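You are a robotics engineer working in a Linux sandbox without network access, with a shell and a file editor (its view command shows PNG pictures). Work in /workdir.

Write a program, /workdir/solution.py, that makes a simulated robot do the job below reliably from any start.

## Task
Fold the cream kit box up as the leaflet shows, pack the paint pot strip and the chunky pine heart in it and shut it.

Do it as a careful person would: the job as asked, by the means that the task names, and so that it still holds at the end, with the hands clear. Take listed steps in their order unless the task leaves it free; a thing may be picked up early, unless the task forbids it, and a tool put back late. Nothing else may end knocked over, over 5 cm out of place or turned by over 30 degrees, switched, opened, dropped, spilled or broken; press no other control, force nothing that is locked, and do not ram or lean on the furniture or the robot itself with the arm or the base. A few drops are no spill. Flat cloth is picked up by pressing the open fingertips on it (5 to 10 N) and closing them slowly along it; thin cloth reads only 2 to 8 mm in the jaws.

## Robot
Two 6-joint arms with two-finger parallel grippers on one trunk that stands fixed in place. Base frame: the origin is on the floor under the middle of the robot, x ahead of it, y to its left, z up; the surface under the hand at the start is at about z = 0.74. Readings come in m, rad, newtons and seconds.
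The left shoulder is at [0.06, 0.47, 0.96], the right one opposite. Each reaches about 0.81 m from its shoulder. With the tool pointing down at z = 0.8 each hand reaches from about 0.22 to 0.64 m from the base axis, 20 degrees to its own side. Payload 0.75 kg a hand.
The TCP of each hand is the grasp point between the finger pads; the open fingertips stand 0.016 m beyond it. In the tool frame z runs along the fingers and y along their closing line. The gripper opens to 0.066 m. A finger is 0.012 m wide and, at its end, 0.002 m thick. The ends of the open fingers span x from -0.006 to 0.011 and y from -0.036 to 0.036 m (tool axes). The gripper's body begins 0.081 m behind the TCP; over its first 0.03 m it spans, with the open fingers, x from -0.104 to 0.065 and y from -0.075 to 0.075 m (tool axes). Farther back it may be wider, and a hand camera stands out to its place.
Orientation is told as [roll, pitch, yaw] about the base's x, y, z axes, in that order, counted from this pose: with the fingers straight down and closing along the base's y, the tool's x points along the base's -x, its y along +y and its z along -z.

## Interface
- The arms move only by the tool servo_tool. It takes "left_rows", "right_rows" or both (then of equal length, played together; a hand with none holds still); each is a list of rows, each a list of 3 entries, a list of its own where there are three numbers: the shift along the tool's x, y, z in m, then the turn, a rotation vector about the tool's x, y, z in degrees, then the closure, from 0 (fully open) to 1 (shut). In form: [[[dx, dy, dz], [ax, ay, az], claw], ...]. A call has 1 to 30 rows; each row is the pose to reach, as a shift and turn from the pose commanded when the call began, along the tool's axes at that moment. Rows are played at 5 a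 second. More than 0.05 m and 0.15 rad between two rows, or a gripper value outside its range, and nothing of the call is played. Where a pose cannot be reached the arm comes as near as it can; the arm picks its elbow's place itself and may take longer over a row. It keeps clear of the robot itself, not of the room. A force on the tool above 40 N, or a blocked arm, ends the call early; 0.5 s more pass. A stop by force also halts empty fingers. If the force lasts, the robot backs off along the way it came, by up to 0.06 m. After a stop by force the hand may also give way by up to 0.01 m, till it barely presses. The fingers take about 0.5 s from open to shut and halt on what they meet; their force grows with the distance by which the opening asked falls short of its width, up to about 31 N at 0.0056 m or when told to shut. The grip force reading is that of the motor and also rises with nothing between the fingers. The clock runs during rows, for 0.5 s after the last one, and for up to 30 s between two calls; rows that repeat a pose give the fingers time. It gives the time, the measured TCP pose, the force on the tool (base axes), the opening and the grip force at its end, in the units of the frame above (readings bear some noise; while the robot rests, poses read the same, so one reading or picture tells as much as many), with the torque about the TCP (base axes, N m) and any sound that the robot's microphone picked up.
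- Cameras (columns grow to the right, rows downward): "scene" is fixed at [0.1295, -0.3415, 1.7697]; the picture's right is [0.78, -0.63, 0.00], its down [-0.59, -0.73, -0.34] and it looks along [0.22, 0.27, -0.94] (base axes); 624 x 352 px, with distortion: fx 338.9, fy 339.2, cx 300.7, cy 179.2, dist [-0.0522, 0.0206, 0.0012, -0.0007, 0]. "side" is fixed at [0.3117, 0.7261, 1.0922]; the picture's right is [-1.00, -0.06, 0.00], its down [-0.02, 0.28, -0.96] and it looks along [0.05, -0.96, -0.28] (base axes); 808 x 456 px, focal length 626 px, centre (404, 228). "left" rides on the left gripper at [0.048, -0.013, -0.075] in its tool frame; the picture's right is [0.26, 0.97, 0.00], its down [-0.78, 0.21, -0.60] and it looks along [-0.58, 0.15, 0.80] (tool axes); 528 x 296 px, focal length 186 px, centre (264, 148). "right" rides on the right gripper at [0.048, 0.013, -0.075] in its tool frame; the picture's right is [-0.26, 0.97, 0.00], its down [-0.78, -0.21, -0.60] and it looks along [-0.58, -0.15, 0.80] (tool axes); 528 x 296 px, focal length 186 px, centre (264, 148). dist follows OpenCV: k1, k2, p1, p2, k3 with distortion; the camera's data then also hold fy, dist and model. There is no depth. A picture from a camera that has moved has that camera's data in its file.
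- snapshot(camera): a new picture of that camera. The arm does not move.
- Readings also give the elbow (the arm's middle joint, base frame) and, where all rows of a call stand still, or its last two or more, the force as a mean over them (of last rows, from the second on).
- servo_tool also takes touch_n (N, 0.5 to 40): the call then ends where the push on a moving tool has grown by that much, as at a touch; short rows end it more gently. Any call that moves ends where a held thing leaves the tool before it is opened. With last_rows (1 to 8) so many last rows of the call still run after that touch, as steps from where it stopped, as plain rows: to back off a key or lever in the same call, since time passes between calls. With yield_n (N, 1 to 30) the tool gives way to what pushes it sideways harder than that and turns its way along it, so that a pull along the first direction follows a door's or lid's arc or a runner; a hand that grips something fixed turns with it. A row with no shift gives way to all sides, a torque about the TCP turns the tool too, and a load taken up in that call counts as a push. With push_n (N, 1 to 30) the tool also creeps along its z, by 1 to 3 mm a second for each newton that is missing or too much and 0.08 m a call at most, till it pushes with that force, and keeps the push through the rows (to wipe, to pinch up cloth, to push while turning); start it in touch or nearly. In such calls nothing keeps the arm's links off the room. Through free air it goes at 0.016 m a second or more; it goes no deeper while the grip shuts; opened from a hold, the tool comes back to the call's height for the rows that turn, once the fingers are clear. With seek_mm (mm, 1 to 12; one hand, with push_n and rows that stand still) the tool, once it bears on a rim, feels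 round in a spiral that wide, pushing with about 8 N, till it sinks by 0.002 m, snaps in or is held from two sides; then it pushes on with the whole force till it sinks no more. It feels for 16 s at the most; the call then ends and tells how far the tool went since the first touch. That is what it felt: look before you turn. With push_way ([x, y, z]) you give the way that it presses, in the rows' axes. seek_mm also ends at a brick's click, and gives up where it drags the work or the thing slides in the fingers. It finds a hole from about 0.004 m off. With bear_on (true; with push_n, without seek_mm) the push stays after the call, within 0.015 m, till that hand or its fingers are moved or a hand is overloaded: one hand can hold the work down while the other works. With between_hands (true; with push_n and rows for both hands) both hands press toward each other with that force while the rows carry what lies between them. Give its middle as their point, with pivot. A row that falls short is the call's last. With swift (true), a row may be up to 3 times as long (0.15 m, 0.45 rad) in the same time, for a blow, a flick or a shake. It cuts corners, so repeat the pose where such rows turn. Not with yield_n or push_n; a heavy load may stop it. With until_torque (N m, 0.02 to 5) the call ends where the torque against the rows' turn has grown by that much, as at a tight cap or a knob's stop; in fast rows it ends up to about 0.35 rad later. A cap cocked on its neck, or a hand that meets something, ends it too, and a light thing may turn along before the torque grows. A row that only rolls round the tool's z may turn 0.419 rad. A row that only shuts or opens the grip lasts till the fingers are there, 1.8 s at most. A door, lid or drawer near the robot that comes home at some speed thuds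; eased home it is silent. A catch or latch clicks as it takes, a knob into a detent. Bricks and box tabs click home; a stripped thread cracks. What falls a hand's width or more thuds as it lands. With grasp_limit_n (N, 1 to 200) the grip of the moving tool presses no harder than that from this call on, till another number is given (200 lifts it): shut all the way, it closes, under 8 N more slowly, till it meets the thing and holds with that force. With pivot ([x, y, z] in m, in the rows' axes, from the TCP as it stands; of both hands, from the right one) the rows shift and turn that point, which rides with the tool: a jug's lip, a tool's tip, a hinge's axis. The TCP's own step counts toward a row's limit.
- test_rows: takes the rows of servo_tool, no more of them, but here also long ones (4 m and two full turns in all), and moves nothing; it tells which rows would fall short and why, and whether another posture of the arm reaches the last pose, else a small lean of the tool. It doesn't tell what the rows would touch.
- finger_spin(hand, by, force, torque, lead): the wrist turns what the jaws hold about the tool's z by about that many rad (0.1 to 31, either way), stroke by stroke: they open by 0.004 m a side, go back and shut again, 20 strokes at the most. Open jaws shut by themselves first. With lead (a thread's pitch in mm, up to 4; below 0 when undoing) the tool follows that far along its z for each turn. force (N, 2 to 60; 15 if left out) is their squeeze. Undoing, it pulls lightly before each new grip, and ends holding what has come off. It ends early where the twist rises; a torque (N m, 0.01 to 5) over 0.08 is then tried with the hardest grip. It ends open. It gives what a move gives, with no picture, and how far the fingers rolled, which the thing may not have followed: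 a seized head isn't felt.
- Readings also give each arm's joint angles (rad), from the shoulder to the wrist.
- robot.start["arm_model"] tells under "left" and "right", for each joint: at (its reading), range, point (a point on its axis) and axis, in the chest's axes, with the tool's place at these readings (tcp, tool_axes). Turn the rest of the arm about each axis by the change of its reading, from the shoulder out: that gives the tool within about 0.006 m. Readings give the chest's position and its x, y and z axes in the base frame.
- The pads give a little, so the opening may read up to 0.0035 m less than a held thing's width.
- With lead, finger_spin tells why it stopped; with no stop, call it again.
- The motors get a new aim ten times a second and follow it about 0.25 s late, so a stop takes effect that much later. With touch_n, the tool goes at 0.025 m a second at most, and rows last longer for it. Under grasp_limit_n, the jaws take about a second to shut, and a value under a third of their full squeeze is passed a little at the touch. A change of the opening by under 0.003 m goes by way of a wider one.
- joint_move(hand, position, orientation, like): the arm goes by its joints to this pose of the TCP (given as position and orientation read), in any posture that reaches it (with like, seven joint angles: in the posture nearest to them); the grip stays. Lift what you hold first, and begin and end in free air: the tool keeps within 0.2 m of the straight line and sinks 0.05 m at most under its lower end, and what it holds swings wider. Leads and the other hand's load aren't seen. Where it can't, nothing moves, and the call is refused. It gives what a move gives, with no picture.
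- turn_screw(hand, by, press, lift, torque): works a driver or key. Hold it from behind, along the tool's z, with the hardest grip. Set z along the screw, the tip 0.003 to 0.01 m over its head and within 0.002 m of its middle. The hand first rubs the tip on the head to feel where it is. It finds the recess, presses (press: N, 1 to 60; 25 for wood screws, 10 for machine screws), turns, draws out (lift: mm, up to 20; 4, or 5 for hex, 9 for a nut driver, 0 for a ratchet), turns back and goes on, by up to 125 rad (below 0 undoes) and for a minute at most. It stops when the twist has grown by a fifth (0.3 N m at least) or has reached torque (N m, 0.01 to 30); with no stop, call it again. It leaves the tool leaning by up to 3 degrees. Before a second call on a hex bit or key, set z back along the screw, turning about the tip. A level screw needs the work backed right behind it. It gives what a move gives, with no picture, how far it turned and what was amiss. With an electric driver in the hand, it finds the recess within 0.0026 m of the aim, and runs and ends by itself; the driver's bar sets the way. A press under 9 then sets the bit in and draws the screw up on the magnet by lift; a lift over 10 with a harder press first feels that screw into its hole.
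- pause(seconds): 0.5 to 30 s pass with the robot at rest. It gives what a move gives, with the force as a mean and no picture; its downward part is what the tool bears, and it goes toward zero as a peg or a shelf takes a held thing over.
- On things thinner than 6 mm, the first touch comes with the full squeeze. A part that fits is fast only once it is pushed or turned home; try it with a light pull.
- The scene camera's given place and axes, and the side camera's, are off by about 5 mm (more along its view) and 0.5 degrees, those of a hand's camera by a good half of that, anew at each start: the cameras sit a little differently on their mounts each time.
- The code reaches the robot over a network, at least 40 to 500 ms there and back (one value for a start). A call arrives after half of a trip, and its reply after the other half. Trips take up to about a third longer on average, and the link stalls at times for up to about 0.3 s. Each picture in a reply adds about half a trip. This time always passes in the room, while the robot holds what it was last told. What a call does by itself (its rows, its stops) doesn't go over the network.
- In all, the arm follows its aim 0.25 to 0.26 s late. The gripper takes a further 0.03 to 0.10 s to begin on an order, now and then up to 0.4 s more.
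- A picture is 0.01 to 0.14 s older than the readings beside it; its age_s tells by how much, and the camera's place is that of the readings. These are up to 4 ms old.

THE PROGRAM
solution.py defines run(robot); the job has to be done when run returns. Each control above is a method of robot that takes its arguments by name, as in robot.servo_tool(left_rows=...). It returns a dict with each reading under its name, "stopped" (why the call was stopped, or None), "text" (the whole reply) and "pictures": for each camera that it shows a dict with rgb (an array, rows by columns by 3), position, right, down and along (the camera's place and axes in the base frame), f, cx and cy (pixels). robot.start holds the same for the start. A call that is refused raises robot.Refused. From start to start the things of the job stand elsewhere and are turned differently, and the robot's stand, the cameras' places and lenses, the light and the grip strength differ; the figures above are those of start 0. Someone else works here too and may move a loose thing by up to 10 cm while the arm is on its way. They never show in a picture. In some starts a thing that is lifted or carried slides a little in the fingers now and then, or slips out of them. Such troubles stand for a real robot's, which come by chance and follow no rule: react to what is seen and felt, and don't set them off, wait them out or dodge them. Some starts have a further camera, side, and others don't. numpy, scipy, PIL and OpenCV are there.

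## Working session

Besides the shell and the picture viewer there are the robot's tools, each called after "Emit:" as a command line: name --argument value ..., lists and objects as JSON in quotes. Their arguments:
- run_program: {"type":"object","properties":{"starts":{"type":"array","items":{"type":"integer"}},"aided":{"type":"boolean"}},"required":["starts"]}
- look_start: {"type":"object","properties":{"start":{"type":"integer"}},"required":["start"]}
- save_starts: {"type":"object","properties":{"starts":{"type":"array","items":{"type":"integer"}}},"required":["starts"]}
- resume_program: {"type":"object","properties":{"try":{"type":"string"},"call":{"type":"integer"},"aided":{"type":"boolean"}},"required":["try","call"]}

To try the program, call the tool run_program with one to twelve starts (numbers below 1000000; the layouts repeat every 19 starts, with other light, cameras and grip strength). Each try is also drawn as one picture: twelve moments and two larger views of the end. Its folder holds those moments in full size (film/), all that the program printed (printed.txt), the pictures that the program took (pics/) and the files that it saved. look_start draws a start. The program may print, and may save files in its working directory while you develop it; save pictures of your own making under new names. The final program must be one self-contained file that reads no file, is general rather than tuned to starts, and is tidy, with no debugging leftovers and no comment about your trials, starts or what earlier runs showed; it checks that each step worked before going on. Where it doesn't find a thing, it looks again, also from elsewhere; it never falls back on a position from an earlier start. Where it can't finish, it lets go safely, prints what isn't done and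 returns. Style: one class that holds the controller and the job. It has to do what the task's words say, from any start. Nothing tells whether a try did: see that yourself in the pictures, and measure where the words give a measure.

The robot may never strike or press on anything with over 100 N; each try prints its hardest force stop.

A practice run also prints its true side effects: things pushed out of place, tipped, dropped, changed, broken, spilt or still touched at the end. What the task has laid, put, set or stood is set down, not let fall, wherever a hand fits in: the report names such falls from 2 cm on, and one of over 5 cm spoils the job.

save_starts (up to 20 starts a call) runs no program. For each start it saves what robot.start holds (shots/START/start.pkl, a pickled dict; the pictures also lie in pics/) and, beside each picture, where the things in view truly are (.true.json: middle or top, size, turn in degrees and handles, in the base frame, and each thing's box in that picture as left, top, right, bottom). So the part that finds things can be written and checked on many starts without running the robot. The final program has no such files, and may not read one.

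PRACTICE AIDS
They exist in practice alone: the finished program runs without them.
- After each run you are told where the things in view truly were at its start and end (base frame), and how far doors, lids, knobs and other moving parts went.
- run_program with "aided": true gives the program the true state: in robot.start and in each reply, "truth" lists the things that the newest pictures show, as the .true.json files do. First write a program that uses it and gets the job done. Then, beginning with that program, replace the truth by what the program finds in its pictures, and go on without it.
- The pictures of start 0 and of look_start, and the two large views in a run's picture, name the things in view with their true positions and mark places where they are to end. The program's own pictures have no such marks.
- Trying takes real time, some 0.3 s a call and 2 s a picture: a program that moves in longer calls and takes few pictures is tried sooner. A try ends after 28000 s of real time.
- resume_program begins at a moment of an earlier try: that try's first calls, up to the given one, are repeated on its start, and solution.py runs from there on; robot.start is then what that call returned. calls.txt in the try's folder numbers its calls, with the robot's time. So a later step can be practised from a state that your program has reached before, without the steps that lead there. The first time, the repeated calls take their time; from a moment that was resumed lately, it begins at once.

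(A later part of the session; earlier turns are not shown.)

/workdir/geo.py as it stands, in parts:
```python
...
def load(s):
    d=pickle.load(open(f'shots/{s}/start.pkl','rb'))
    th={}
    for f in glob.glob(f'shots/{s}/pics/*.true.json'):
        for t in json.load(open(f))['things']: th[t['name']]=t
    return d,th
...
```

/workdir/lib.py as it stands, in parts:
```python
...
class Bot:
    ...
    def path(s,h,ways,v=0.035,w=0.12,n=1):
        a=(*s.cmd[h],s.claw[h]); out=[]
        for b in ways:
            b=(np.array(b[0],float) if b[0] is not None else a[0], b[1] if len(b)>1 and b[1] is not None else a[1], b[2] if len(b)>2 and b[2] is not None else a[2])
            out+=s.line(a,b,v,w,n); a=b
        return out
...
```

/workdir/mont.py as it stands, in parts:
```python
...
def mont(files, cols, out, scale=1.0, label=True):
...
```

```bash
cd /workdir && cat dev.py fold.py solution.py && cat last.sh show.sh mont.py geo.py
```

```text
import pickle, numpy as np, os, glob
from core import *
X,Y,Z=np.eye(3)
def mm(v): return np.round(np.array(v)*1000,1)
SHORT={'right side':'Rs','left side':'Ls','right front ear':'Rf','left front ear':'Lf','right back ear':'Rb','left back ear':'Lb','front wall':'fw','wall top':'wt','inner wall':'iw','back wall':'bw','lid':'lid','right lid wing':'Rw','left lid wing':'Lw','lid flap':'flap'}
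PIV={'right side':(76.2,0),'left side':(-76.2,0),'front wall':(0,-80.6),'back wall':(0,80.6)}
class Dev:
    calls=0
    def note(s,*a):
        if a[0]=='short':
            if getattr(s,'shorted',-1)==s.calls: return
            s.shorted=s.calls
        with open('log.txt','a') as f: print(f"[{s.calls} {s.now.get('t')}]",*a,file=f)
    def call(s,name,**k):
        s.calls+=1; r=super().call(name,**k)
        for key in r:
            if not key.startswith(('left_','right_','chest','left joints','right joints')) and key not in('t','text','stopped','truth','pictures','taken','stops so far'): s.note('REPLY',key,r[key])
        if name=='servo_tool' and not r['stopped']:
            with open('rec.pkl','ab') as f:
                for h in HANDS:
                    if h+'_rows' in k: pickle.dump((h,s.aim[h],s.lead[h],s.load[h],s.inverse(h,*s.sent[h],s.aim[h])[0],s.joints(h),s.now[h+'_wrist_force'],s.now[h+'_moment']),f)
        return r
    def things(s): return {t['name'].replace('cream kit box ',''):t for t in s.now.get('truth',[])}
    def angles(s):
        t=s.things(); b=t.get('cream kit box',{})
        return ' '.join(f"{v}={t[k]['now']:.0f}" for k,v in SHORT.items() if k in t and abs(t[k]['now'])>0.6)+f" box={b.get('centre')} {b.get('yaw')}"+(f" tilt={b.get('tilt')}" if b.get('tilt') else '')
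    def truebox(s):
        t=s.things(); P=[(0,0)]; Q=[t['cream kit box']['centre'][:2]]
        piv=dict(PIV)
        if abs(t.get('back wall',{'now':9})['now'])<2:
            piv['lid']=(0,133.1)
            if abs(t.get('lid',{'now':9})['now'])<2: piv['lid flap']=(0,286.2)
        for k,v in piv.items():
            if k in t: P.append(v); Q.append(t[k]['pivot'][:2])
        P=np.array(P)@[1,1j]/1000; Q=np.array(Q)@[1,1j]; r=np.sum((Q-Q.mean())*np.conj(P-P.mean())); r/=abs(r); o=Q.mean()-r*P.mean()
        return np.array([o.real+0.003,o.imag,0.7393]),about(Z,np.degrees(np.angle(r)))
    def shot(s,*cams):
        for c in cams: s.call('snapshot',camera=c)
    def stat(s,tag,hand,B=None):
        p,R=s.tip(hand); a,Ra=s.tip(hand,s.aim[hand]); o,Bm=B or s.truebox()
        s.note(tag,hand,'tip',mm(Bm.T@(p-o)),'lag',mm(Bm.T@(p-a)),'F',np.round(Bm.T@s.now[hand+'_wrist_force']),'op',mm(s.now[hand+'_opening']),s.now[hand+'_grip_force'],s.angles())
    def keep(s,name):
        d={k:v for k,v in s.__dict__.items() if k!='robot'}; d['now']={k:v for k,v in s.now.items() if k!='pictures'}
        pickle.dump(d,open(f'state_{name}.pkl','wb')); s.note('KEEP',name)
    def restore(s,robot,path):
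        s.__dict__.update(pickle.load(open(path,'rb'))); s.robot=robot; s.__dict__.setdefault('load',{h:np.zeros(6) for h in HANDS}); s.__dict__.setdefault('bent',dict(s.aim)); s.now.update({k:v for k,v in robot.start.items() if k!='pictures'})
def hold(z,y):
    z=unit(z); y=unit(y-np.dot(y,z)*z); return np.stack([np.cross(y,z),y,z],1)
from dev import *
np.set_printoptions(suppress=True,linewidth=200)
HINGE={'right side':((76.2,0),(1,0),52.8),'left side':((-76.2,0),(-1,0),52.8),'right lid wing':((72,225),(1,0),45),'left lid wing':((-72,225),(-1,0),45),'lid flap':((0,286.2),(0,1),43.8),'inner wall':((0,-138.9),(0,-1),52.1)}
sind=lambda a:np.sin(np.radians(a)); cosd=lambda a:np.cos(np.radians(a))
class J(Dev,Core):
    def frame(s,h,name,along=0):
        o,B=s.truebox(); at,u,L=HINGE[name]; u=B@np.r_[u,0]; w=np.cross(Z,u)
        o=o+B@np.r_[at,0]/1000+0.002*Z+along/1000*w
        best=None
        for sg in(1,-1):
            R=hold(-Z,sg*u); q,miss=s.solve(h,o+0.02*u,R,np.r_[s.aim[h][:3],0,0.8,0.0]); c=abs(q[5])+100*miss
            if best is None or c<best[0]: best=c,sg
        return dict(h=h,o=o,u=u,w=w,sg=best[1],L=L,name=name)
    def pin(s,F,d,z,phi,g,claw=None):
        u=F['u']; y=cosd(phi)*u+sind(phi)*Z
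        return F['o']+(-d*u+z*Z+g/2*y)/1000,hold(sind(phi)*u-cosd(phi)*Z,F['sg']*y),np.clip(1-g/66,0,1) if claw is None else claw
    def tips(s,F):
        h=F['h']; p,R=s.tip(h); g=s.now[h+'_opening']; y=R[:,1]*F['sg']; M=np.array([F['u'],F['w'],Z])
        return 1000*M@(p-y*g/2-F['o']),1000*M@(p+y*g/2-F['o']),np.degrees(np.arcsin(y[2])),g*1000
    def st(s,F,t):
        h=F['h']; a,b,phi,g=s.tips({**s.frame(h,F['name']),'sg':F['sg']}); M=np.array([F['u'],F['w'],Z])
        s.note(t,'in',a.round(1),'out',b[::2].round(1),f"phi {phi:.1f} g {g:.1f}",s.now[h+'_grip_force'],'F',np.round(M@s.now[h+'_wrist_force']),s.angles())
    def stick(s,F,d,phi,s0):
        a=np.arcsin(min((s0+d*sind(phi))/F['L'],0.75)); return F['L']*np.cos(a)+d*cosd(phi)
    def pinw(s,F,d,z,phi,g,N,claw=None):
        p,R,c=s.pin(F,d,z,phi,g,claw); f=-N*Z+F.get('trim',0)*(N>0); r=-g/2000*F['sg']*R[:,1]
        return p,R,c,np.r_[f,np.cross(r,f)]
    def land(s,F,d,t,N=18,level=False):
        h=F['h']; F['trim']=np.zeros(3); want=t
        s.move(h,s.pinw(F,d,10,t,66,0)); s.move(h,s.pinw(F,d,0,t,66,0),s.pinw(F,d,0,t,66,N),step=0.004)
        for k in range(4):
            e=s.tips(F)[2]-want if level else 0; df=np.array(s.now[h+'_wrist_force'])-N*Z
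            if abs(e)<0.2 and np.linalg.norm(df)<5: break
            t-=e; F['trim']=F['trim']+0.6*df; s.move(h,s.pinw(F,d,0,t,66,N))
        s.st(F,f'down{k} trim {F["trim"].round()}')
        return t
    def leave(s,F,d,phi,N=18):
        h=F['h']; s.move(h,s.pinw(F,d,0,phi,66,N),pace=0.08,grasp_limit_n=200); s.move(h,s.pinw(F,d,2,phi,66,0),s.pinw(F,d,12,phi,66,0),s.pinw(F,d,14,0,66,0),step=0.006); s.st(F,'free')
    def nip(s,F,t=-1.1,N=18):
        h=F['h']; L=F['L']; d=min(61-L,15)
        t=s.land(F,d,t,N,True)
        p,R,c,w=s.pinw(F,d,0,t,L+d-5,N); s.play({h:[(s.solve(h,p,R)[0],1,w)]},grasp_limit_n=9)
        if s.now[h+'_grip_force']<5: s.call('pause',seconds=0.5)
        s.st(F,'shut')
        if s.now[h+'_grip_force']<5 or s.tips(F)[3]<L-6: s.claw[h]=1-s.tips(F)[3]/66; return s.leave(F,d,0)
        a,_,_,g0=s.tips(F); d=max(g0+4-L,2); F['o']=F['o']+(a[0]+d)*F['u']/1000
        G=lambda p,s0=1:s.stick(F,d,p,s0)-s.stick(F,d,0,s0)+g0
        s.move(h,*[s.pinw(F,d,0,p,G(p),N,1) for p in range(5,46,5)]); s.st(F,45)
        s.claw[h]=1-s.tips(F)[3]/66; s.leave(F,d,45)
    def stage(s,F,th,N=18):
        h=F['h']; L=F['L']; d=min(62-L*cosd(th),L+3); s0=L*sind(th)
        s.land(F,d,3,N)
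        need=(L*sind(54)-s0)/d
        if need>sind(42):
            phi=45; s.move(h,*[s.pinw(F,d,0,p,s.stick(F,d,p,s0)-6,N) for p in range(5,46,5)],pace=0.08)
        else:
            p0=np.degrees(np.arcsin(max(need,0.05))); phi=40 if d<35 else 25
            ways=[s.pinw(F,d,0,p,min(L*np.sqrt(1-((s0+d*sind(p))/L)**2)+d*cosd(p)-5,66),N) for p in np.linspace(3,p0,int(p0/6)+2) if s0+d*sind(p)<L*0.85]
            t0=max(th,p0+54); t1=min(phi+np.degrees(np.arccos(max(-d*cosd(phi)/L,-1))),178)
            for t in np.linspace(t0,t1,10):
                p=p0+(phi-p0)*min((t-t0)/60,1); g=L*cosd(t-p)+d*cosd(p)-2 if L*sind(t-p)>d*sind(p) and t-p<90 else d*sind(t)/sind(t-p)
                ways.append(s.pinw(F,d,0,p,min(g,66),N))
            s.move(h,*ways,pace=0.07)
        s.st(F,'end'); s.leave(F,d,phi)
import sys; sys.path.insert(0,'/workdir')
from fold import *
def run(robot):
    j=J(robot); log=[]; sg={'left':1,'right':-1}
    def shot(c,tag):
        p=j.call('snapshot',camera=c)['pictures'][c]
        log.append(dict(tag=tag,cam=c,pic=p,now={k:v for k,v in j.now.items() if k not in('pictures','text')}))
    for h in HANDS: j.jump(h,j.joints(h))
    P={'left':np.array([0.36,0.2,1.04]),'right':np.array([0.34,-0.2,1.04])}
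    j.play({h:j.route(h,[(np.r_[P[h][:2],max(j.tip(h)[0][2],1.04)],about(Y,22)@about(Z,15*sg[h])@DOWN,0),(P[h],)]) for h in HANDS})
    for c in('right','left','scene'): shot(c,'survey')
    o,B=j.truebox()
    for h in('right','left'):
        k=sg[h]; c=o+B@[0,0.05,0] if h=='right' else o+B@[0,-0.06,0]
        for yaw,tx,ty,x,y,z in((0,0,20,0.30,0,0.16),(60,-20,0,0.36,-0.12,0.12),(95,0,-20,0.42,-0.1,0.10),(150,0,0,0.44,-0.04,0.13),(90,20,20,0.3,-0.12,0.10),(0,25,0,0.31,-0.06,0.09),(-70,0,0,0.33,0.06,0.12)):
            R=about(X,-k*tx)@about(Y,ty)@about(Z,-k*yaw)@DOWN
            y=c[1]-k*y
            if h=='left': y=max(y,0.47-np.sqrt(0.59**2-(x-0.06)**2))
            j.move(h,(np.array([x,y,0.74+z]),R,0),step=0.04,swing=0.12); shot(h,'cal')
        j.move(h,(np.array([0.3,0.36*k,0.96]),DOWN,0),step=0.04,swing=0.12)
    shot('scene','clear')
    pickle.dump(dict(start=robot.start,log=log),open('log.pkl','wb'))
#!/bin/bash
ls -d /workdir/runs/*/ | sort | tail -${1:-1}
#!/bin/bash
# show.sh [cam] [n] [cols] [scale]
d=$(/workdir/last.sh); sed 's/  */ /g;s/, 0.741//;s/\[ /[/g' $d/log.txt | cut -c1-260
[ -n "$1" ] && python3 /workdir/mont.py /workdir/v/a.png ${3:-4} ${4:-0.7} $(ls $d/pics/*.png | grep -v '/000_' | grep -E "$1" | tail -${2:-4})
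exit 0
import cv2, numpy as np, sys
def mont(files, cols, out, scale=1.0, label=True):
    ims=[]
    for f in files:
        im=cv2.imread(f) if isinstance(f,str) else f
        if im is None: im=np.zeros((100,100,3),np.uint8)
        if scale!=1: im=cv2.resize(im,None,fx=scale,fy=scale,interpolation=cv2.INTER_CUBIC if scale>1 else cv2.INTER_AREA)
        im=im.copy()
        if label and isinstance(f,str): cv2.putText(im,f[-28:],(3,12),cv2.FONT_HERSHEY_SIMPLEX,0.4,(0,255,255),1)
        ims.append(im)
    h=max(i.shape[0] for i in ims); w=max(i.shape[1] for i in ims)
    rows=(len(ims)+cols-1)//cols
    M=np.zeros((rows*h,cols*w,3),np.uint8)
    for k,i in enumerate(ims):
        r,c=divmod(k,cols); M[r*h:r*h+i.shape[0],c*w:c*w+i.shape[1]]=i
    cv2.imwrite(out,M)
if __name__=='__main__':
    mont(sys.argv[4:],int(sys.argv[2]),sys.argv[1],float(sys.argv[3]))
import json,glob,pickle,numpy as np,cv2
def load(s):
    d=pickle.load(open(f'shots/{s}/start.pkl','rb'))
    th={}
    for f in glob.glob(f'shots/{s}/pics/*.true.json'):
        for t in json.load(open(f))['things']: th[t['name']]=t
    return d,th
def project(p,X):
    X=np.asarray(X,float); D=X-np.asarray(p['position'])
    z=D@np.asarray(p['along']); x=D@np.asarray(p['right'])/z; y=D@np.asarray(p['down'])/z
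    if 'dist' in p:
        k1,k2,p1,p2,k3=p['dist']; r2=x*x+y*y; g=1+k1*r2+k2*r2*r2+k3*r2**3
        x,y=x*g+2*p1*x*y+p2*(r2+2*x*x), y*g+p1*(r2+2*y*y)+2*p2*x*y
    return np.stack([p['cx']+p['f']*x,p['cy']+p.get('fy',p['f'])*y],-1)
def rect(p,o,ex,ey,xr,yr,res):
    xs=np.arange(xr[0],xr[1],res); ys=np.arange(yr[0],yr[1],res)
    X=np.asarray(o)+xs[None,:,None]*np.asarray(ex)+ys[:,None,None]*np.asarray(ey)
    uv=project(p,X).astype(np.float32)-0.5
    return cv2.remap(p['rgb'],uv[...,0],uv[...,1],cv2.INTER_CUBIC)
```

```bash
cd /workdir && cat vis.py lib.py t2.py t4.py
```

```text
import numpy as np, cv2
from lib import *
from geo import project, rect
# box frame: x to the box's right side (toward robot), y toward lid, z up. mm
HALF=[(0,-191),(25,-191),(25,-193),(61,-193),(61,-191),(70.5,-191),(73,-139),(76,-133),(76,-80.6),(78,-78),(78,-136),(118,-136),(128,-116),(128,-78),(129,-77),
      (129,77),(128,78),(128,116),(118,136),(78,136),(78,78),(76,80.6),(76,133),(72,138),(84,141),(100,156),(111,173),(117,189),(117,262),(72,279),(72,286),(68,286),(57,330),(0,330)]
SEG=[((25,-191),(0,-191)),((61,-193),(25,-193)),((73,-139),(70.5,-191)),((118,-136),(78,-136)),((128,-116),(118,-136)),((128,-78),(128,-116)),((129,77),(129,-77)),((128,116),(128,78)),((118,136),(128,116)),((78,136),(118,136)),((117,262),(117,189)),((72,279),(117,262)),((57,330),(68,286)),((0,330),(57,330))]
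def samples(segs,step=5):
    P=[];N=[];I=[]
    for i,(a,b) in enumerate(segs):
        for m in(1,-1):
            A=np.array(a,float)*[m,1];B=np.array(b,float)*[m,1];L=np.linalg.norm(B-A);d=(B-A)/L
            n=np.array([-d[1],d[0]])*m
            for t in np.arange(3,L-2.9,step): P.append(A+d*t);N.append(n);I.append((i,t/L))
    P=np.array(P)/1000;N=np.array(N)
    return np.c_[P,np.zeros(len(P))],np.c_[N,np.zeros(len(P))],np.array(I)
def feat(rgb):
    f=np.log(rgb.astype(np.float32)+8)
    return f[...,2]-f[...,0], f.mean(-1)
def cam(p): return np.array(p['position']),Rot.from_matrix(np.stack([p['right'],p['down'],p['along']],1)).as_matrix()
def withcam(p,c,R): return {**p,'position':c,'right':R[:,0],'down':R[:,1],'along':R[:,2]}
def search(p,F,X,N,rng):
    ch,lum=F
    u=project(p,X)-0.5; T=np.cross([0,0,1],N); t=project(p,X+T*1e-3)-0.5-u; t/=np.linalg.norm(t,axis=1)[:,None]
    n=np.c_[-t[:,1],t[:,0]]; n*=np.sign(((project(p,X+N*1e-3)-0.5-u)*n).sum(1))[:,None]
    s=np.arange(-rng-3,rng+3.01,0.5)
    prof=0;L=0
    for k in(-1.5,0,1.5):
        g=(u[:,None]+s[None,:,None]*n[:,None]+k*t[:,None]).astype(np.float32)
        prof=prof+cv2.remap(ch,g[...,0],g[...,1],cv2.INTER_LINEAR,borderValue=np.nan)/3
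        L=L+cv2.remap(lum,g[...,0],g[...,1],cv2.INTER_LINEAR,borderValue=np.nan)/3
    w=4
    c=np.cumsum(np.nan_to_num(np.c_[np.zeros(len(u)),prof]),1)
    d=(2*c[:,w:-w]-c[:,:-2*w]-c[:,2*w:])/w
    ss=(s[w-1:-w]+0.25)
    bad=cv2.dilate((~(L>np.log(75))).astype(np.uint8),np.ones((1,13),np.uint8))[:,w-1:-w]>0
    d[bad]=0
    k=np.clip(d.argmax(1),1,d.shape[1]-2); i=np.arange(len(u)); a,b,cc=d[i,k-1],d[i,k],d[i,k+1]
    off=ss[k]+0.5*np.clip(0.5*(a-cc)/np.minimum(a-2*b+cc,-1e-6),-1,1)
    ok=(b>0.06)&(a>0)&(cc>0)&((X-p['position'])@np.array(p['along'])>0.02)
    return u+0.5+off[:,None]*n,n,ok
def fitcam(p,X,N,ranges=(22,14,8,4,3,3)):
    F=feat(p['rgb']); c,R=cam(p); o=X.mean(0)
    for rg in ranges:
        m,n,ok=search(withcam(p,c,R),F,X,N,rg)
        if ok.sum()<25: return None
        for it in range(6):
            def res(x): return ((project(withcam(p,c+x[:3],rv(x[3:])@R),X[ok])-m[ok])*n[ok]).sum(1)
            r=res(np.zeros(6)); Jm=np.stack([(res(np.eye(6)[k]*1e-5)-r)/1e-5 for k in range(6)],1)
            w=1/(1+(r/max(0.5,rg/5))**2); H=Jm.T@(Jm*w[:,None])
            x=-np.linalg.solve(H+np.diag([1e4]*3+[3e2]*3)*rg/3,Jm.T@(w*r)); c=c+x[:3];R=rv(x[3:])@R
    return c,R,r,ok,np.sqrt(np.diag(np.linalg.inv(H)))*0.4
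import numpy as np, pickle, time
from scipy.spatial.transform import Rotation as Rot
R0=np.diag([-1.,1,-1])
def ori(o): return Rot.from_euler('xyz',o).as_matrix()@R0
def rv(w): return Rot.from_rotvec(w).as_matrix()
def log(R): return Rot.from_matrix(R).as_rotvec()
def unit(v): v=np.asarray(v,float); return v/np.linalg.norm(v)
def Rz(a): return rv([0,0,np.radians(a)])
def Rx(a): return rv([np.radians(a),0,0])
def Ry(a): return rv([0,np.radians(a),0])
def frame(z,x=None,y=None):
    z=unit(z)
    if x is not None:
        x=unit(x-np.dot(x,z)*z); y=np.cross(z,x)
    else:
        y=unit(y-np.dot(y,z)*z); x=np.cross(y,z)
    return np.stack([x,y,z],1)
J=[0,1,3,4,5,6]
def rod(a,t):
    K=np.array([[0,-a[2],a[1]],[a[2],0,-a[0]],[-a[1],a[0],0]])
    return np.eye(3)+np.sin(t)*K+(1-np.cos(t))*K@K
class Kin:
    def __init__(s,start,hand):
        m=start['arm_model'][hand]; c=np.array(start['chest position'])
        s.q0=np.array(m['at'])[J]; s.rng=np.array(m['range'])[J]; s.pt=np.array(m['point'])[J]+c
        s.ax=np.array([unit(m['axis'][j]) for j in J]); s.p0=np.array(m['tcp'])+c
        s.Rt=Rot.from_matrix(np.array(m['tool_axes']).T).as_matrix()
    def fk(s,q,full=False):
        R=np.eye(3);t=np.zeros(3);P=[];A=[]
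        for i in range(6):
            P.append(R@s.pt[i]+t);A.append(R@s.ax[i])
            Q=rod(s.ax[i],q[i]-s.q0[i]); t=t+R@(s.pt[i]-Q@s.pt[i]); R=R@Q
        p=R@s.p0+t; R=R@s.Rt
        if full: return p,R,np.array(P),np.array(A)
        return p,R
    def jac(s,q):
        p,R,P,A=s.fk(q,True)
        return p,R,np.vstack([np.cross(A,p-P).T,A.T])
    def ik(s,p,R,q,n=60):
        q=np.array(q,float)
        for i in range(n):
            a,B,Jm=s.jac(q); e=np.r_[p-a,0.2*log(R@B.T)]; Jm[3:]*=0.2
            if np.linalg.norm(e)<1e-5: break
            d=np.linalg.solve(Jm.T@Jm+1e-5*np.eye(6),Jm.T@e); d*=min(1,0.3/np.abs(d).max())
            q=np.clip(q+d,s.rng[:,0],s.rng[:,1])
        return q,np.linalg.norm(e)
class Bot:
    def __init__(s,robot):
        s.r=robot; s.last=robot.start; s.log=[]
        s.cmd={h:s.meas(h) for h in('left','right')}; s.claw={h:0. for h in s.cmd}
    def meas(s,h): return np.array(s.last[h+'_position']),ori(s.last[h+'_orientation'])
    def q(s,h): return np.array(s.last[h+'_joint angles'])[J]
    def play(s,paths,**kw):
        n=max(len(v) for v in paths.values())
        for i in range(0,n,30):
            a={}
            for h,v in paths.items():
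                v=(v+[v[-1]]*n)[i:min(i+30,n)]; p,R=s.cmd[h]
                a[h+'_rows']=[[(R.T@(x-p)).tolist(),np.degrees(log(R.T@Q)).tolist(),float(c)] for x,Q,c in v]
                s.cmd[h]=v[-1][:2]; s.claw[h]=v[-1][2]
            r=s.r.servo_tool(**a,**kw); s.last={**s.last,**r}
            if r['stopped']:
                print('STOP',r['stopped'])
                for h in paths: s.cmd[h]=s.meas(h)
                return False
        return True
    def line(s,a,b,v=0.035,w=0.12,n=1):
        d=b[0]-a[0]; o=log(a[1].T@b[1]); n=max(n,int(np.ceil(max(np.linalg.norm(d)/v,np.linalg.norm(o)/w))))
        return [(a[0]+d*t,a[1]@rv(o*t),a[2]+(b[2]-a[2])*t) for t in np.arange(1,n+1)/n]
    def path(s,h,ways,v=0.035,w=0.12,n=1):
        a=(*s.cmd[h],s.claw[h]); out=[]
        for b in ways:
            b=(np.array(b[0],float) if b[0] is not None else a[0], b[1] if len(b)>1 and b[1] is not None else a[1], b[2] if len(b)>2 and b[2] is not None else a[2])
            out+=s.line(a,b,v,w,n); a=b
        return out
    def go(s,h,p=None,R=None,c=None,v=0.035,w=0.12,n=1,**kw):
        return s.play({h:s.path(h,[(p,R,c)],v,w,n)},**kw)
    def snap(s,cam,tag=''):
        r=s.r.snapshot(camera=cam); p=r['pictures'][cam]
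        s.log.append(dict(tag=tag,cam=cam,pic=p,state={k:v for k,v in s.last.items() if k not in('pictures','text')},truth=r.get('truth'),cmd=dict(s.cmd)))
        return p
    def truth(s): return {t['name'].replace('cream kit box ',''):t for t in s.last['truth']}
    def save(s): pickle.dump(dict(start=s.r.start,log=s.log),open('log.pkl','wb'))
from vis import *
from scipy.optimize import least_squares
import sys
P,N0,I=samples(SEG+[((84,141),(100,156)),((100,156),(111,173))][:0])
def grav(k,q):
    p,R,Pj,A=k.fk(q,True)
    ms=[(1,0.8,(Pj[1]*0.3+Pj[2]*0.7)),(2,0.35,Pj[2]*0.5+Pj[3]*0.5),(3,0.4,Pj[3]*0.5+Pj[4]*0.5),(4,0.12,Pj[4]*0.5+Pj[5]*0.5),(5,0.55,p+R@[-0.015,0,-0.11])]
    return np.array([sum(np.cross(c-Pj[i],[0,0,-9.81*m])@A[i] for j,m,c in ms if j>=i) for i in range(6)])
for run in('runs/003_start10','runs/003_start9'):
  D=pickle.load(open(run+'/log.pkl','rb'))
  b=[t for t in D['start']['truth'] if t['name']=='cream kit box'][0]
  B=Rz(b['yaw']);o=np.r_[b['centre'][:2],0.7415];X=P@B.T+o;N=N0@B.T
  for h in('right','left'):
    k=Kin(D['start'],h);obs=[]
    for e in D['log']:
        if e['cam']!=h: continue
        p=e['pic'];f=fitcam(p,X,N)
        if f is None: continue
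        m,n,ok=search(withcam(p,f[0],f[1]),feat(p['rgb']),X,N,2)
        q=np.array(e['state'][h+'_joint angles'])[J]
        obs.append((p,q,k.fk(q),grav(k,q),X[ok],m[ok],n[ok]))
    def res(x,each=False):
        out=[]
        for p,q,(p0,Rk),g,Xs,m,n in obs:
            p1,R1=k.fk(q+x[:6]+x[6:12]*g); dR=R1@Rk.T; c,R=cam(p)
            c=p1+dR@(c-p0)+R1@x[12:15]; R=dR@R@rv(x[15:18])
            c=rv(x[21:24])@(c-o)+o+x[18:21];R=rv(x[21:24])@R
            out.append(((project({**withcam(p,c,R),'f':p['f']*(1+x[24])},Xs)-m)*n).sum(1))
        return out if each else np.concatenate(out)
    for name,free in(('off',[*range(6),*range(12,18),18,19,23]),('off+sag',[*range(6),7,8,9,10,*range(12,18),18,19,23]),('all',[*range(6),7,8,9,10,*range(12,25)])):
        def F(y):
            x=np.zeros(25);x[free]=y;return np.r_[res(x),x[18:20]/0.0005,x[23]/0.005,x[12:15]/0.003,x[15:18]/0.005]
        s=least_squares(F,np.zeros(len(free)),loss='soft_l1',f_scale=0.5,x_scale=0.01,max_nfev=30);x=np.zeros(25);x[free]=s.x
        print(run[-7:],h,name,'med',np.round(np.median(abs(res(x))),3),'worst',np.round(max(np.median(abs(r)) for r in res(x,True)),2),'off',np.round(np.degrees(x[:6]),1),'sag',np.round(np.degrees(x[7:11]),2),'cam',np.round(x[12:15]*1e3,1),np.round(np.degrees(x[15:18]),1),'base',np.round(x[18:21]*1e3,1),np.round(np.degrees(x[21:24]),1),round(x[24],3))
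print(obs[0][3])
from geo import *
from core import *
from scipy.optimize import least_squares
np.set_printoptions(suppress=True,linewidth=200,precision=2)
def edges(lum,a,b,rng,side):
    t=(b-a)/np.linalg.norm(b-a); n=np.array([-t[1],t[0]])*side
    u=a+np.linspace(0,1,12)[:,None]*(b-a); s=np.arange(-rng-2,rng+2.01,0.25)
    g=(u[:,None]+s[None,:,None]*n-0.5).astype(np.float32); L=cv2.remap(lum,g[...,0],g[...,1],cv2.INTER_LINEAR)
    d=L[:,4:]-L[:,:-4]; d=np.maximum(d,0); k=d.argmax(1); w=d*(abs(np.arange(d.shape[1])-k[:,None])<=6)
    off=(w*s[2:-2]).sum(1)/(w.sum(1)+1e-9); return u+off[:,None]*n,n,d.max(1)>15
obs=[]
for s in range(19):
    d,_=load(s)
    for h in HANDS:
        p=d['pictures'][h]; P=np.array(d[h+'_position']); R=Rotation.from_euler('xyz',d[h+'_orientation']).as_matrix()@DOWN
        c=R.T@(p['position']-P); M=R.T@np.stack([p['right'],p['down'],p['along']],1)
        obs.append((s,h,c,M,p['rgb'].astype(np.float32).mean(2),p['f']))
print(obs[0][2]*1000,obs[0][3],obs[1][2]*1000,np.std([o[2] for o in obs[::2]],0)*1000,{o[5] for o in obs})
def proj(X,c,M,f): D=(X-c)@M; return np.array([264,148])+f*D[:,:2]/D[:,2:]
def model(v): return [np.array([[v[0],v[1],16],[v[2],v[3],16],[v[4],v[5],-4],[v[6],v[7],-4]])*[1,m,1]/1000 for m in(1,-1)]
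v=np.array([6,35,-6,34,16,42,-16,34.]); S=np.zeros((len(obs),6))
for rng in(12,8,5,3,2,2):
    data=[]
    for i,(s,h,c,M,lum,f) in enumerate(obs):
        for m,X in enumerate(model(v)):
            u=proj(X,c+S[i,:3]/1000,turn(np.radians(S[i,3:]))@M,f); mid=u.mean(0)*0.5+0.25*(u[2]+u[3])
            for a,b,t0,t1 in((0,1,0.2,0.8),(0,2,0.1,0.9),(1,3,0.1,0.9)):
                A,B=u[a]+t0*(u[b]-u[a]),u[a]+t1*(u[b]-u[a]); t=B-A; side=np.sign(np.array([-t[1],t[0]])@(A-mid))
                q,n,ok=edges(lum,A,B,rng,side); data.append((i,m,a,b,q[ok]))
    def res(x):
        Sx=x[8:].reshape(-1,6); X=model(x[:8]); out=[]; U={}
        for i,(s,h,c,M,lum,f) in enumerate(obs):
            for m in(0,1): U[i,m]=proj(X[m],c+Sx[i,:3]/1000,turn(np.radians(Sx[i,3:]))@M,f)
        for i,m,a,b,q in data:
            u=U[i,m]; t=unit(u[b]-u[a]); out.append((q-u[a])@[-t[1],t[0]])
        return np.r_[np.concatenate(out),(Sx/[4,4,4,0.3,0.3,0.3]).ravel()*0.5]
    import scipy.sparse as sp
    rows=np.concatenate([[d[0]]*len(d[4]) for d in data]+[np.repeat(np.arange(len(obs)),6)]).astype(int)
    Js=sp.lil_matrix((len(rows),8+6*len(obs))); Js[:,:8]=1
    for k in range(6): Js[np.arange(len(rows)),8+6*rows+k]=1
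    r=least_squares(res,np.r_[v,S.ravel()],jac_sparsity=Js,loss='soft_l1',f_scale=0.5,max_nfev=25); v=r.x[:8]; S=r.x[8:].reshape(-1,6)
    print(rng,v,np.median(abs(r.fun)))
print(S.mean(0),S.std(0)); print(S[::2].mean(0),S[1::2].mean(0)); print(S[18:22])
```

```bash
cd /workdir && ls start0/pics shots/0/pics; python3 -c "
import json
d=json.load(open('start0/pics/000_scene.true.json')) if __import__('os').path.exists('start0/pics/000_scene.true.json') else json.load(open(__import__('glob').glob('shots/0/pics/*scene*.true.json')[0]))
for t in d['things']: print(t)
"
```

```text
shots/0/pics:
000_left.json
000_left.png
000_left.true.json
000_right.json
000_right.png
000_right.true.json
000_scene.json
000_scene.png
000_scene.true.json
000_side.json
000_side.png
000_side.true.json

start0/pics:
000_left.json
000_left.png
000_right.json
000_right.png
000_scene.json
000_scene.png
000_side.json
000_side.png
{'name': 'cream kit box', 'centre': [0.438, -0.236, 0.741], 'size': [0.152, 0.161, 0.002], 'yaw': 143.0, 'tilt': 0, 'foot_top_z': [0.74, 0.742], 'box': [329, 184, 382, 236]}
{'name': 'paint pot strip', 'centre': [0.532, 0.143, 0.752], 'size': [0.11, 0.026, 0.024], 'yaw': 20.0, 'tilt': 0, 'foot_top_z': [0.74, 0.764], 'box': [292, 97, 312, 124]}
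{'name': 'cream kit box inside', 'top': [0.437, -0.237, 0.742], 'size': [0.126, 0.126], 'yaw': 143.0}
{'name': 'chunky pine heart', 'centre': [0.381, 0.161, 0.75], 'size': [0.058, 0.05, 0.02], 'yaw': -122.0, 'tilt': 0, 'foot_top_z': [0.74, 0.76]}
{'name': 'cream kit box right side', 'centre': [0.356, -0.174, 0.741], 'moves': 'turns', 'axis': [0.6, 0.8, 0.0], 'pivot': [0.377, -0.19, 0.741], 'now': -0.0, 'shut_open': [90.0, 0.0], 'box': [314, 187, 333, 235]}
{'name': 'cream kit box right back ear', 'centre': [0.292, -0.259, 0.741], 'handles': [[0.282, -0.279, 0.741]], 'moves': 'turns', 'axis': [-0.8, 0.6, 0.0], 'pivot': [0.309, -0.236, 0.741], 'now': 0.0, 'shut_open': [90.0, 0.0], 'box': [316, 235, 333, 255]}
{'name': 'cream kit box right front ear', 'centre': [0.421, -0.089, 0.741], 'handles': [[0.438, -0.073, 0.741]], 'moves': 'turns', 'axis': [0.8, -0.6, 0.0], 'pivot': [0.403, -0.112, 0.741], 'now': -0.0, 'shut_open': [90.0, 0.0], 'box': [314, 170, 328, 188]}
{'name': 'cream kit box back wall', 'centre': [0.374, -0.321, 0.741], 'moves': 'turns', 'axis': [-0.8, 0.6, 0.0], 'pivot': [0.389, -0.3, 0.741], 'now': -0.0, 'shut_open': [90.0, 0.0], 'box': [333, 234, 384, 253]}
{'name': 'cream kit box right lid wing', 'centre': [0.236, -0.35, 0.741], 'handles': [[0.215, -0.35, 0.741]], 'moves': 'turns', 'axis': [0.6, 0.8, 0.0], 'pivot': [0.254, -0.36, 0.741], 'now': 0.0, 'shut_open': [90.0, 0.0], 'box': [321, 255, 339, 305]}
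{'name': 'cream kit box front wall', 'centre': [0.503, -0.151, 0.741], 'moves': 'turns', 'axis': [0.8, -0.6, 0.0], 'pivot': [0.487, -0.172, 0.741], 'now': -0.0, 'shut_open': [90.0, 0.0], 'box': [328, 169, 376, 186]}
{'name': 'cream kit box wall top', 'centre': [0.52, -0.128, 0.741], 'moves': 'turns', 'axis': [0.8, -0.6, 0.0], 'pivot': [0.519, -0.13, 0.741], 'now': -0.0, 'shut_open': [90.0, 0.0], 'box': [329, 168, 374, 171]}
{'name': 'cream kit box inner wall', 'centre': [0.538, -0.105, 0.741], 'handles': [[0.548, -0.09, 0.741]], 'moves': 'turns', 'axis': [0.8, -0.6, 0.0], 'pivot': [0.522, -0.125, 0.741], 'now': -0.0, 'shut_open': [90.0, 0.0], 'box': [329, 153, 374, 169]}
{'name': 'cream kit box lid', 'centre': [0.312, -0.403, 0.741], 'moves': 'turns', 'axis': [-0.8, 0.6, 0.0], 'pivot': [0.358, -0.342, 0.741], 'now': 0.0, 'shut_open': [90.0, 0.0], 'box': [335, 251, 390, 307]}
```

View /workdir/start0/pics/000_scene.png

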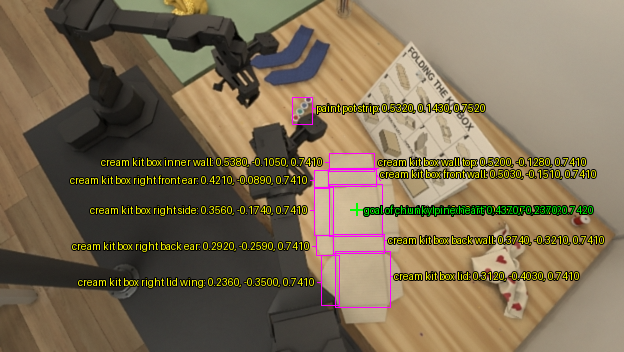

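```bash
cd /workdir && for d in runs/*; do echo $d $(ls $d/pics/*.png | wc -l); done; python3 - <<'E'
import pickle,cv2,numpy as np
from mont import mont
D=pickle.load(open('runs/021_start10/log.pkl','rb'))
L=[e for e in D['log'] if e['tag']=='cal']
mont([L[i]['pic']['rgb'][...,::-1] for i in(0,2,5,9)],2,'v/a.png',1.5)
print(L[0]['pic'].keys(), L[0]['now'].keys())
E
```

```text
runs/002_start10 10
runs/003_start10 48
runs/003_start9 48
runs/004_start10 13
runs/005_start10 4
runs/006_start10 12
runs/007_start10 5
runs/008_start10 13
runs/009_start10 15
runs/010_start10 5
runs/011_start10 3
runs/012_start10 5
runs/013_start10 5
runs/014_start10 2
runs/015_start13 4
runs/016_start10 3
runs/017_start10 3
runs/018_start10 1
runs/019_start10 2
runs/020_start10 2
runs/021_start10 22
runs/021_start13 22
runs/021_start17 22
runs/021_start3 22
dict_keys(['position', 'right', 'down', 'along', 'f', 'cx', 'cy', 'age_s', 'rgb']) dict_keys(['stopped', 't', 'left_position', 'left_orientation', 'left_wrist_force', 'left_moment', 'left_opening', 'left_grip_force', 'left_joint angles', 'left_elbow', 'right_position', 'right_orientation', 'right_wrist_force', 'right_moment', 'right_opening', 'right_grip_force', 'right_joint angles', 'right_elbow', 'chest position', 'chest axes', 'truth', 'arm_model', "left joints allow a turn about the tool's z of", "right joints allow a turn about the tool's z of", 'taken'])
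```

View /workdir/v/a.png

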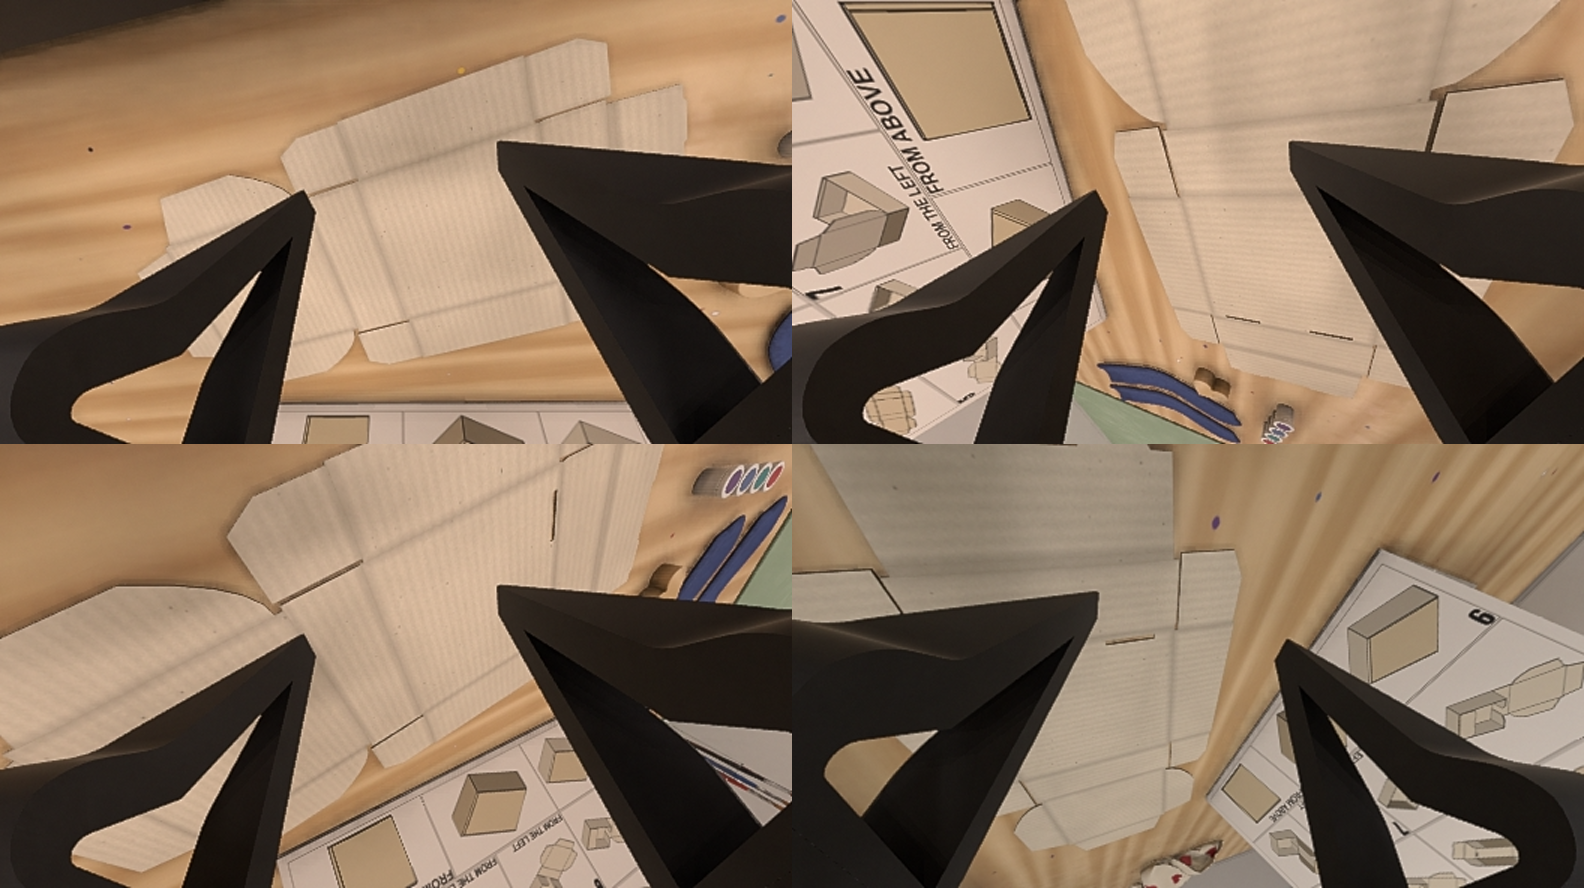

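```bash
cd /workdir && python3 - <<'E'
import pickle,cv2,numpy as np
from mont import mont
from geo import *
ims=[]
for s in (10,13,17,3):
    D=pickle.load(open(f'runs/021_start{s}/log.pkl','rb'))
    ims.append(D['log'][-1]['pic']['rgb'][...,::-1])
mont(ims,2,'v/a.png',1.2)
for s in range(19):
    d,th=load(s); p=d['pictures']['scene']; print(s,np.round(p['position'],2),np.round(p['along'],2),round(p['f']),p['rgb'].shape[:2],list(d['pictures']), np.round(d['left_position'],2),np.round(d['right_position'],2))
E
```

```text
0 [ 0.13 -0.34  1.77] [ 0.22  0.26 -0.94] 339 (352, 624) ['scene', 'right', 'left', 'side'] [0.33 0.14 1.06] [ 0.26 -0.12  1.07]
1 [ 0.28 -0.36  1.77] [ 0.15  0.24 -0.96] 322 (352, 624) ['scene', 'right', 'left', 'side'] [0.33 0.13 1.  ] [ 0.31 -0.17  1.07]
2 [ 0.03 -0.05  1.75] [ 0.36  0.11 -0.93] 406 (352, 624) ['scene', 'right', 'left', 'side'] [0.35 0.22 1.01] [ 0.34 -0.09  1.  ]
3 [ 0.45 -0.39  1.82] [-0.06  0.15 -0.99] 276 (352, 624) ['scene', 'right', 'left', 'side'] [0.28 0.04 1.05] [ 0.32 -0.33  1.06]
4 [ 0.12 -0.14  1.77] [ 0.29  0.05 -0.95] 435 (352, 624) ['scene', 'right', 'left', 'side'] [0.34 0.11 1.04] [ 0.41 -0.32  1.  ]
5 [ 0.22 -0.12  1.77] [ 0.17  0.13 -0.98] 461 (352, 624) ['scene', 'right', 'left', 'side'] [0.38 0.17 0.97] [ 0.33 -0.13  1.  ]
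6 [ 0.24 -0.4   1.76] [ 0.12  0.2  -0.97] 321 (352, 624) ['scene', 'right', 'left', 'side'] [0.28 0.06 1.06] [ 0.37 -0.29  1.  ]
7 [ 0.06 -0.16  2.11] [ 0.31  0.08 -0.95] 461 (352, 624) ['scene', 'right', 'left', 'side'] [0.36 0.21 1.02] [ 0.34 -0.1   1.01]
8 [0.38 0.22 1.98] [-0.02 -0.24 -0.97] 461 (352, 624) ['scene', 'right', 'left', 'side'] [0.35 0.69 0.97] [ 0.36 -0.21  1.03]
9 [ 0.44 -0.32  1.78] [-0.14  0.23 -0.96] 286 (352, 624) ['scene', 'right', 'left', 'side'] [0.36 0.33 1.03] [ 0.29 -0.02  1.02]
10 [0.09 0.72 1.33] [ 0.3  -0.76 -0.57] 413 (352, 624) ['scene', 'right', 'left', 'side'] [0.38 0.28 1.04] [ 0.35 -0.04  1.03]
11 [0.35 0.1  1.81] [ 0.05 -0.24 -0.97] 345 (352, 624) ['scene', 'right', 'left', 'side'] [0.35 0.01 0.98] [ 0.35 -0.3   0.97]
12 [ 0.08 -0.16  1.71] [ 0.28 -0.02 -0.96] 461 (352, 624) ['scene', 'right', 'left', 'side'] [0.35 0.06 0.98] [ 0.4  -0.32  0.98]
13 [ 0.11 -0.09  1.76] [ 0.2  -0.05 -0.98] 422 (352, 624) ['scene', 'right', 'left', 'side'] [0.34 0.08 0.99] [ 0.36 -0.21  1.03]
14 [ 0.01 -0.12  1.78] [ 0.38  0.08 -0.92] 461 (352, 624) ['scene', 'right', 'left', 'side'] [0.34 0.09 1.01] [ 0.37 -0.2   1.02]
15 [-0.14  0.05  2.04] [ 0.3  -0.16 -0.94] 461 (352, 624) ['scene', 'right', 'left', 'side'] [0.34 0.08 0.97] [ 0.38 -0.3   1.01]
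16 [ 0.04 -0.08  1.74] [ 0.34 -0.01 -0.94] 411 (352, 624) ['scene', 'right', 'left', 'side'] [0.37 0.19 1.02] [ 0.38 -0.17  0.99]
17 [ 0.49 -0.01  2.15] [-0.14 -0.16 -0.98] 461 (352, 624) ['scene', 'right', 'left', 'side'] [ 0.29 -0.01  1.  ] [ 0.38 -0.42  1.05]
18 [ 0.44 -0.24  1.81] [-0.17  0.2  -0.97] 307 (352, 624) ['scene', 'right', 'left', 'side'] [0.34 0.24 1.02] [ 0.34 -0.09  1.  ]
```

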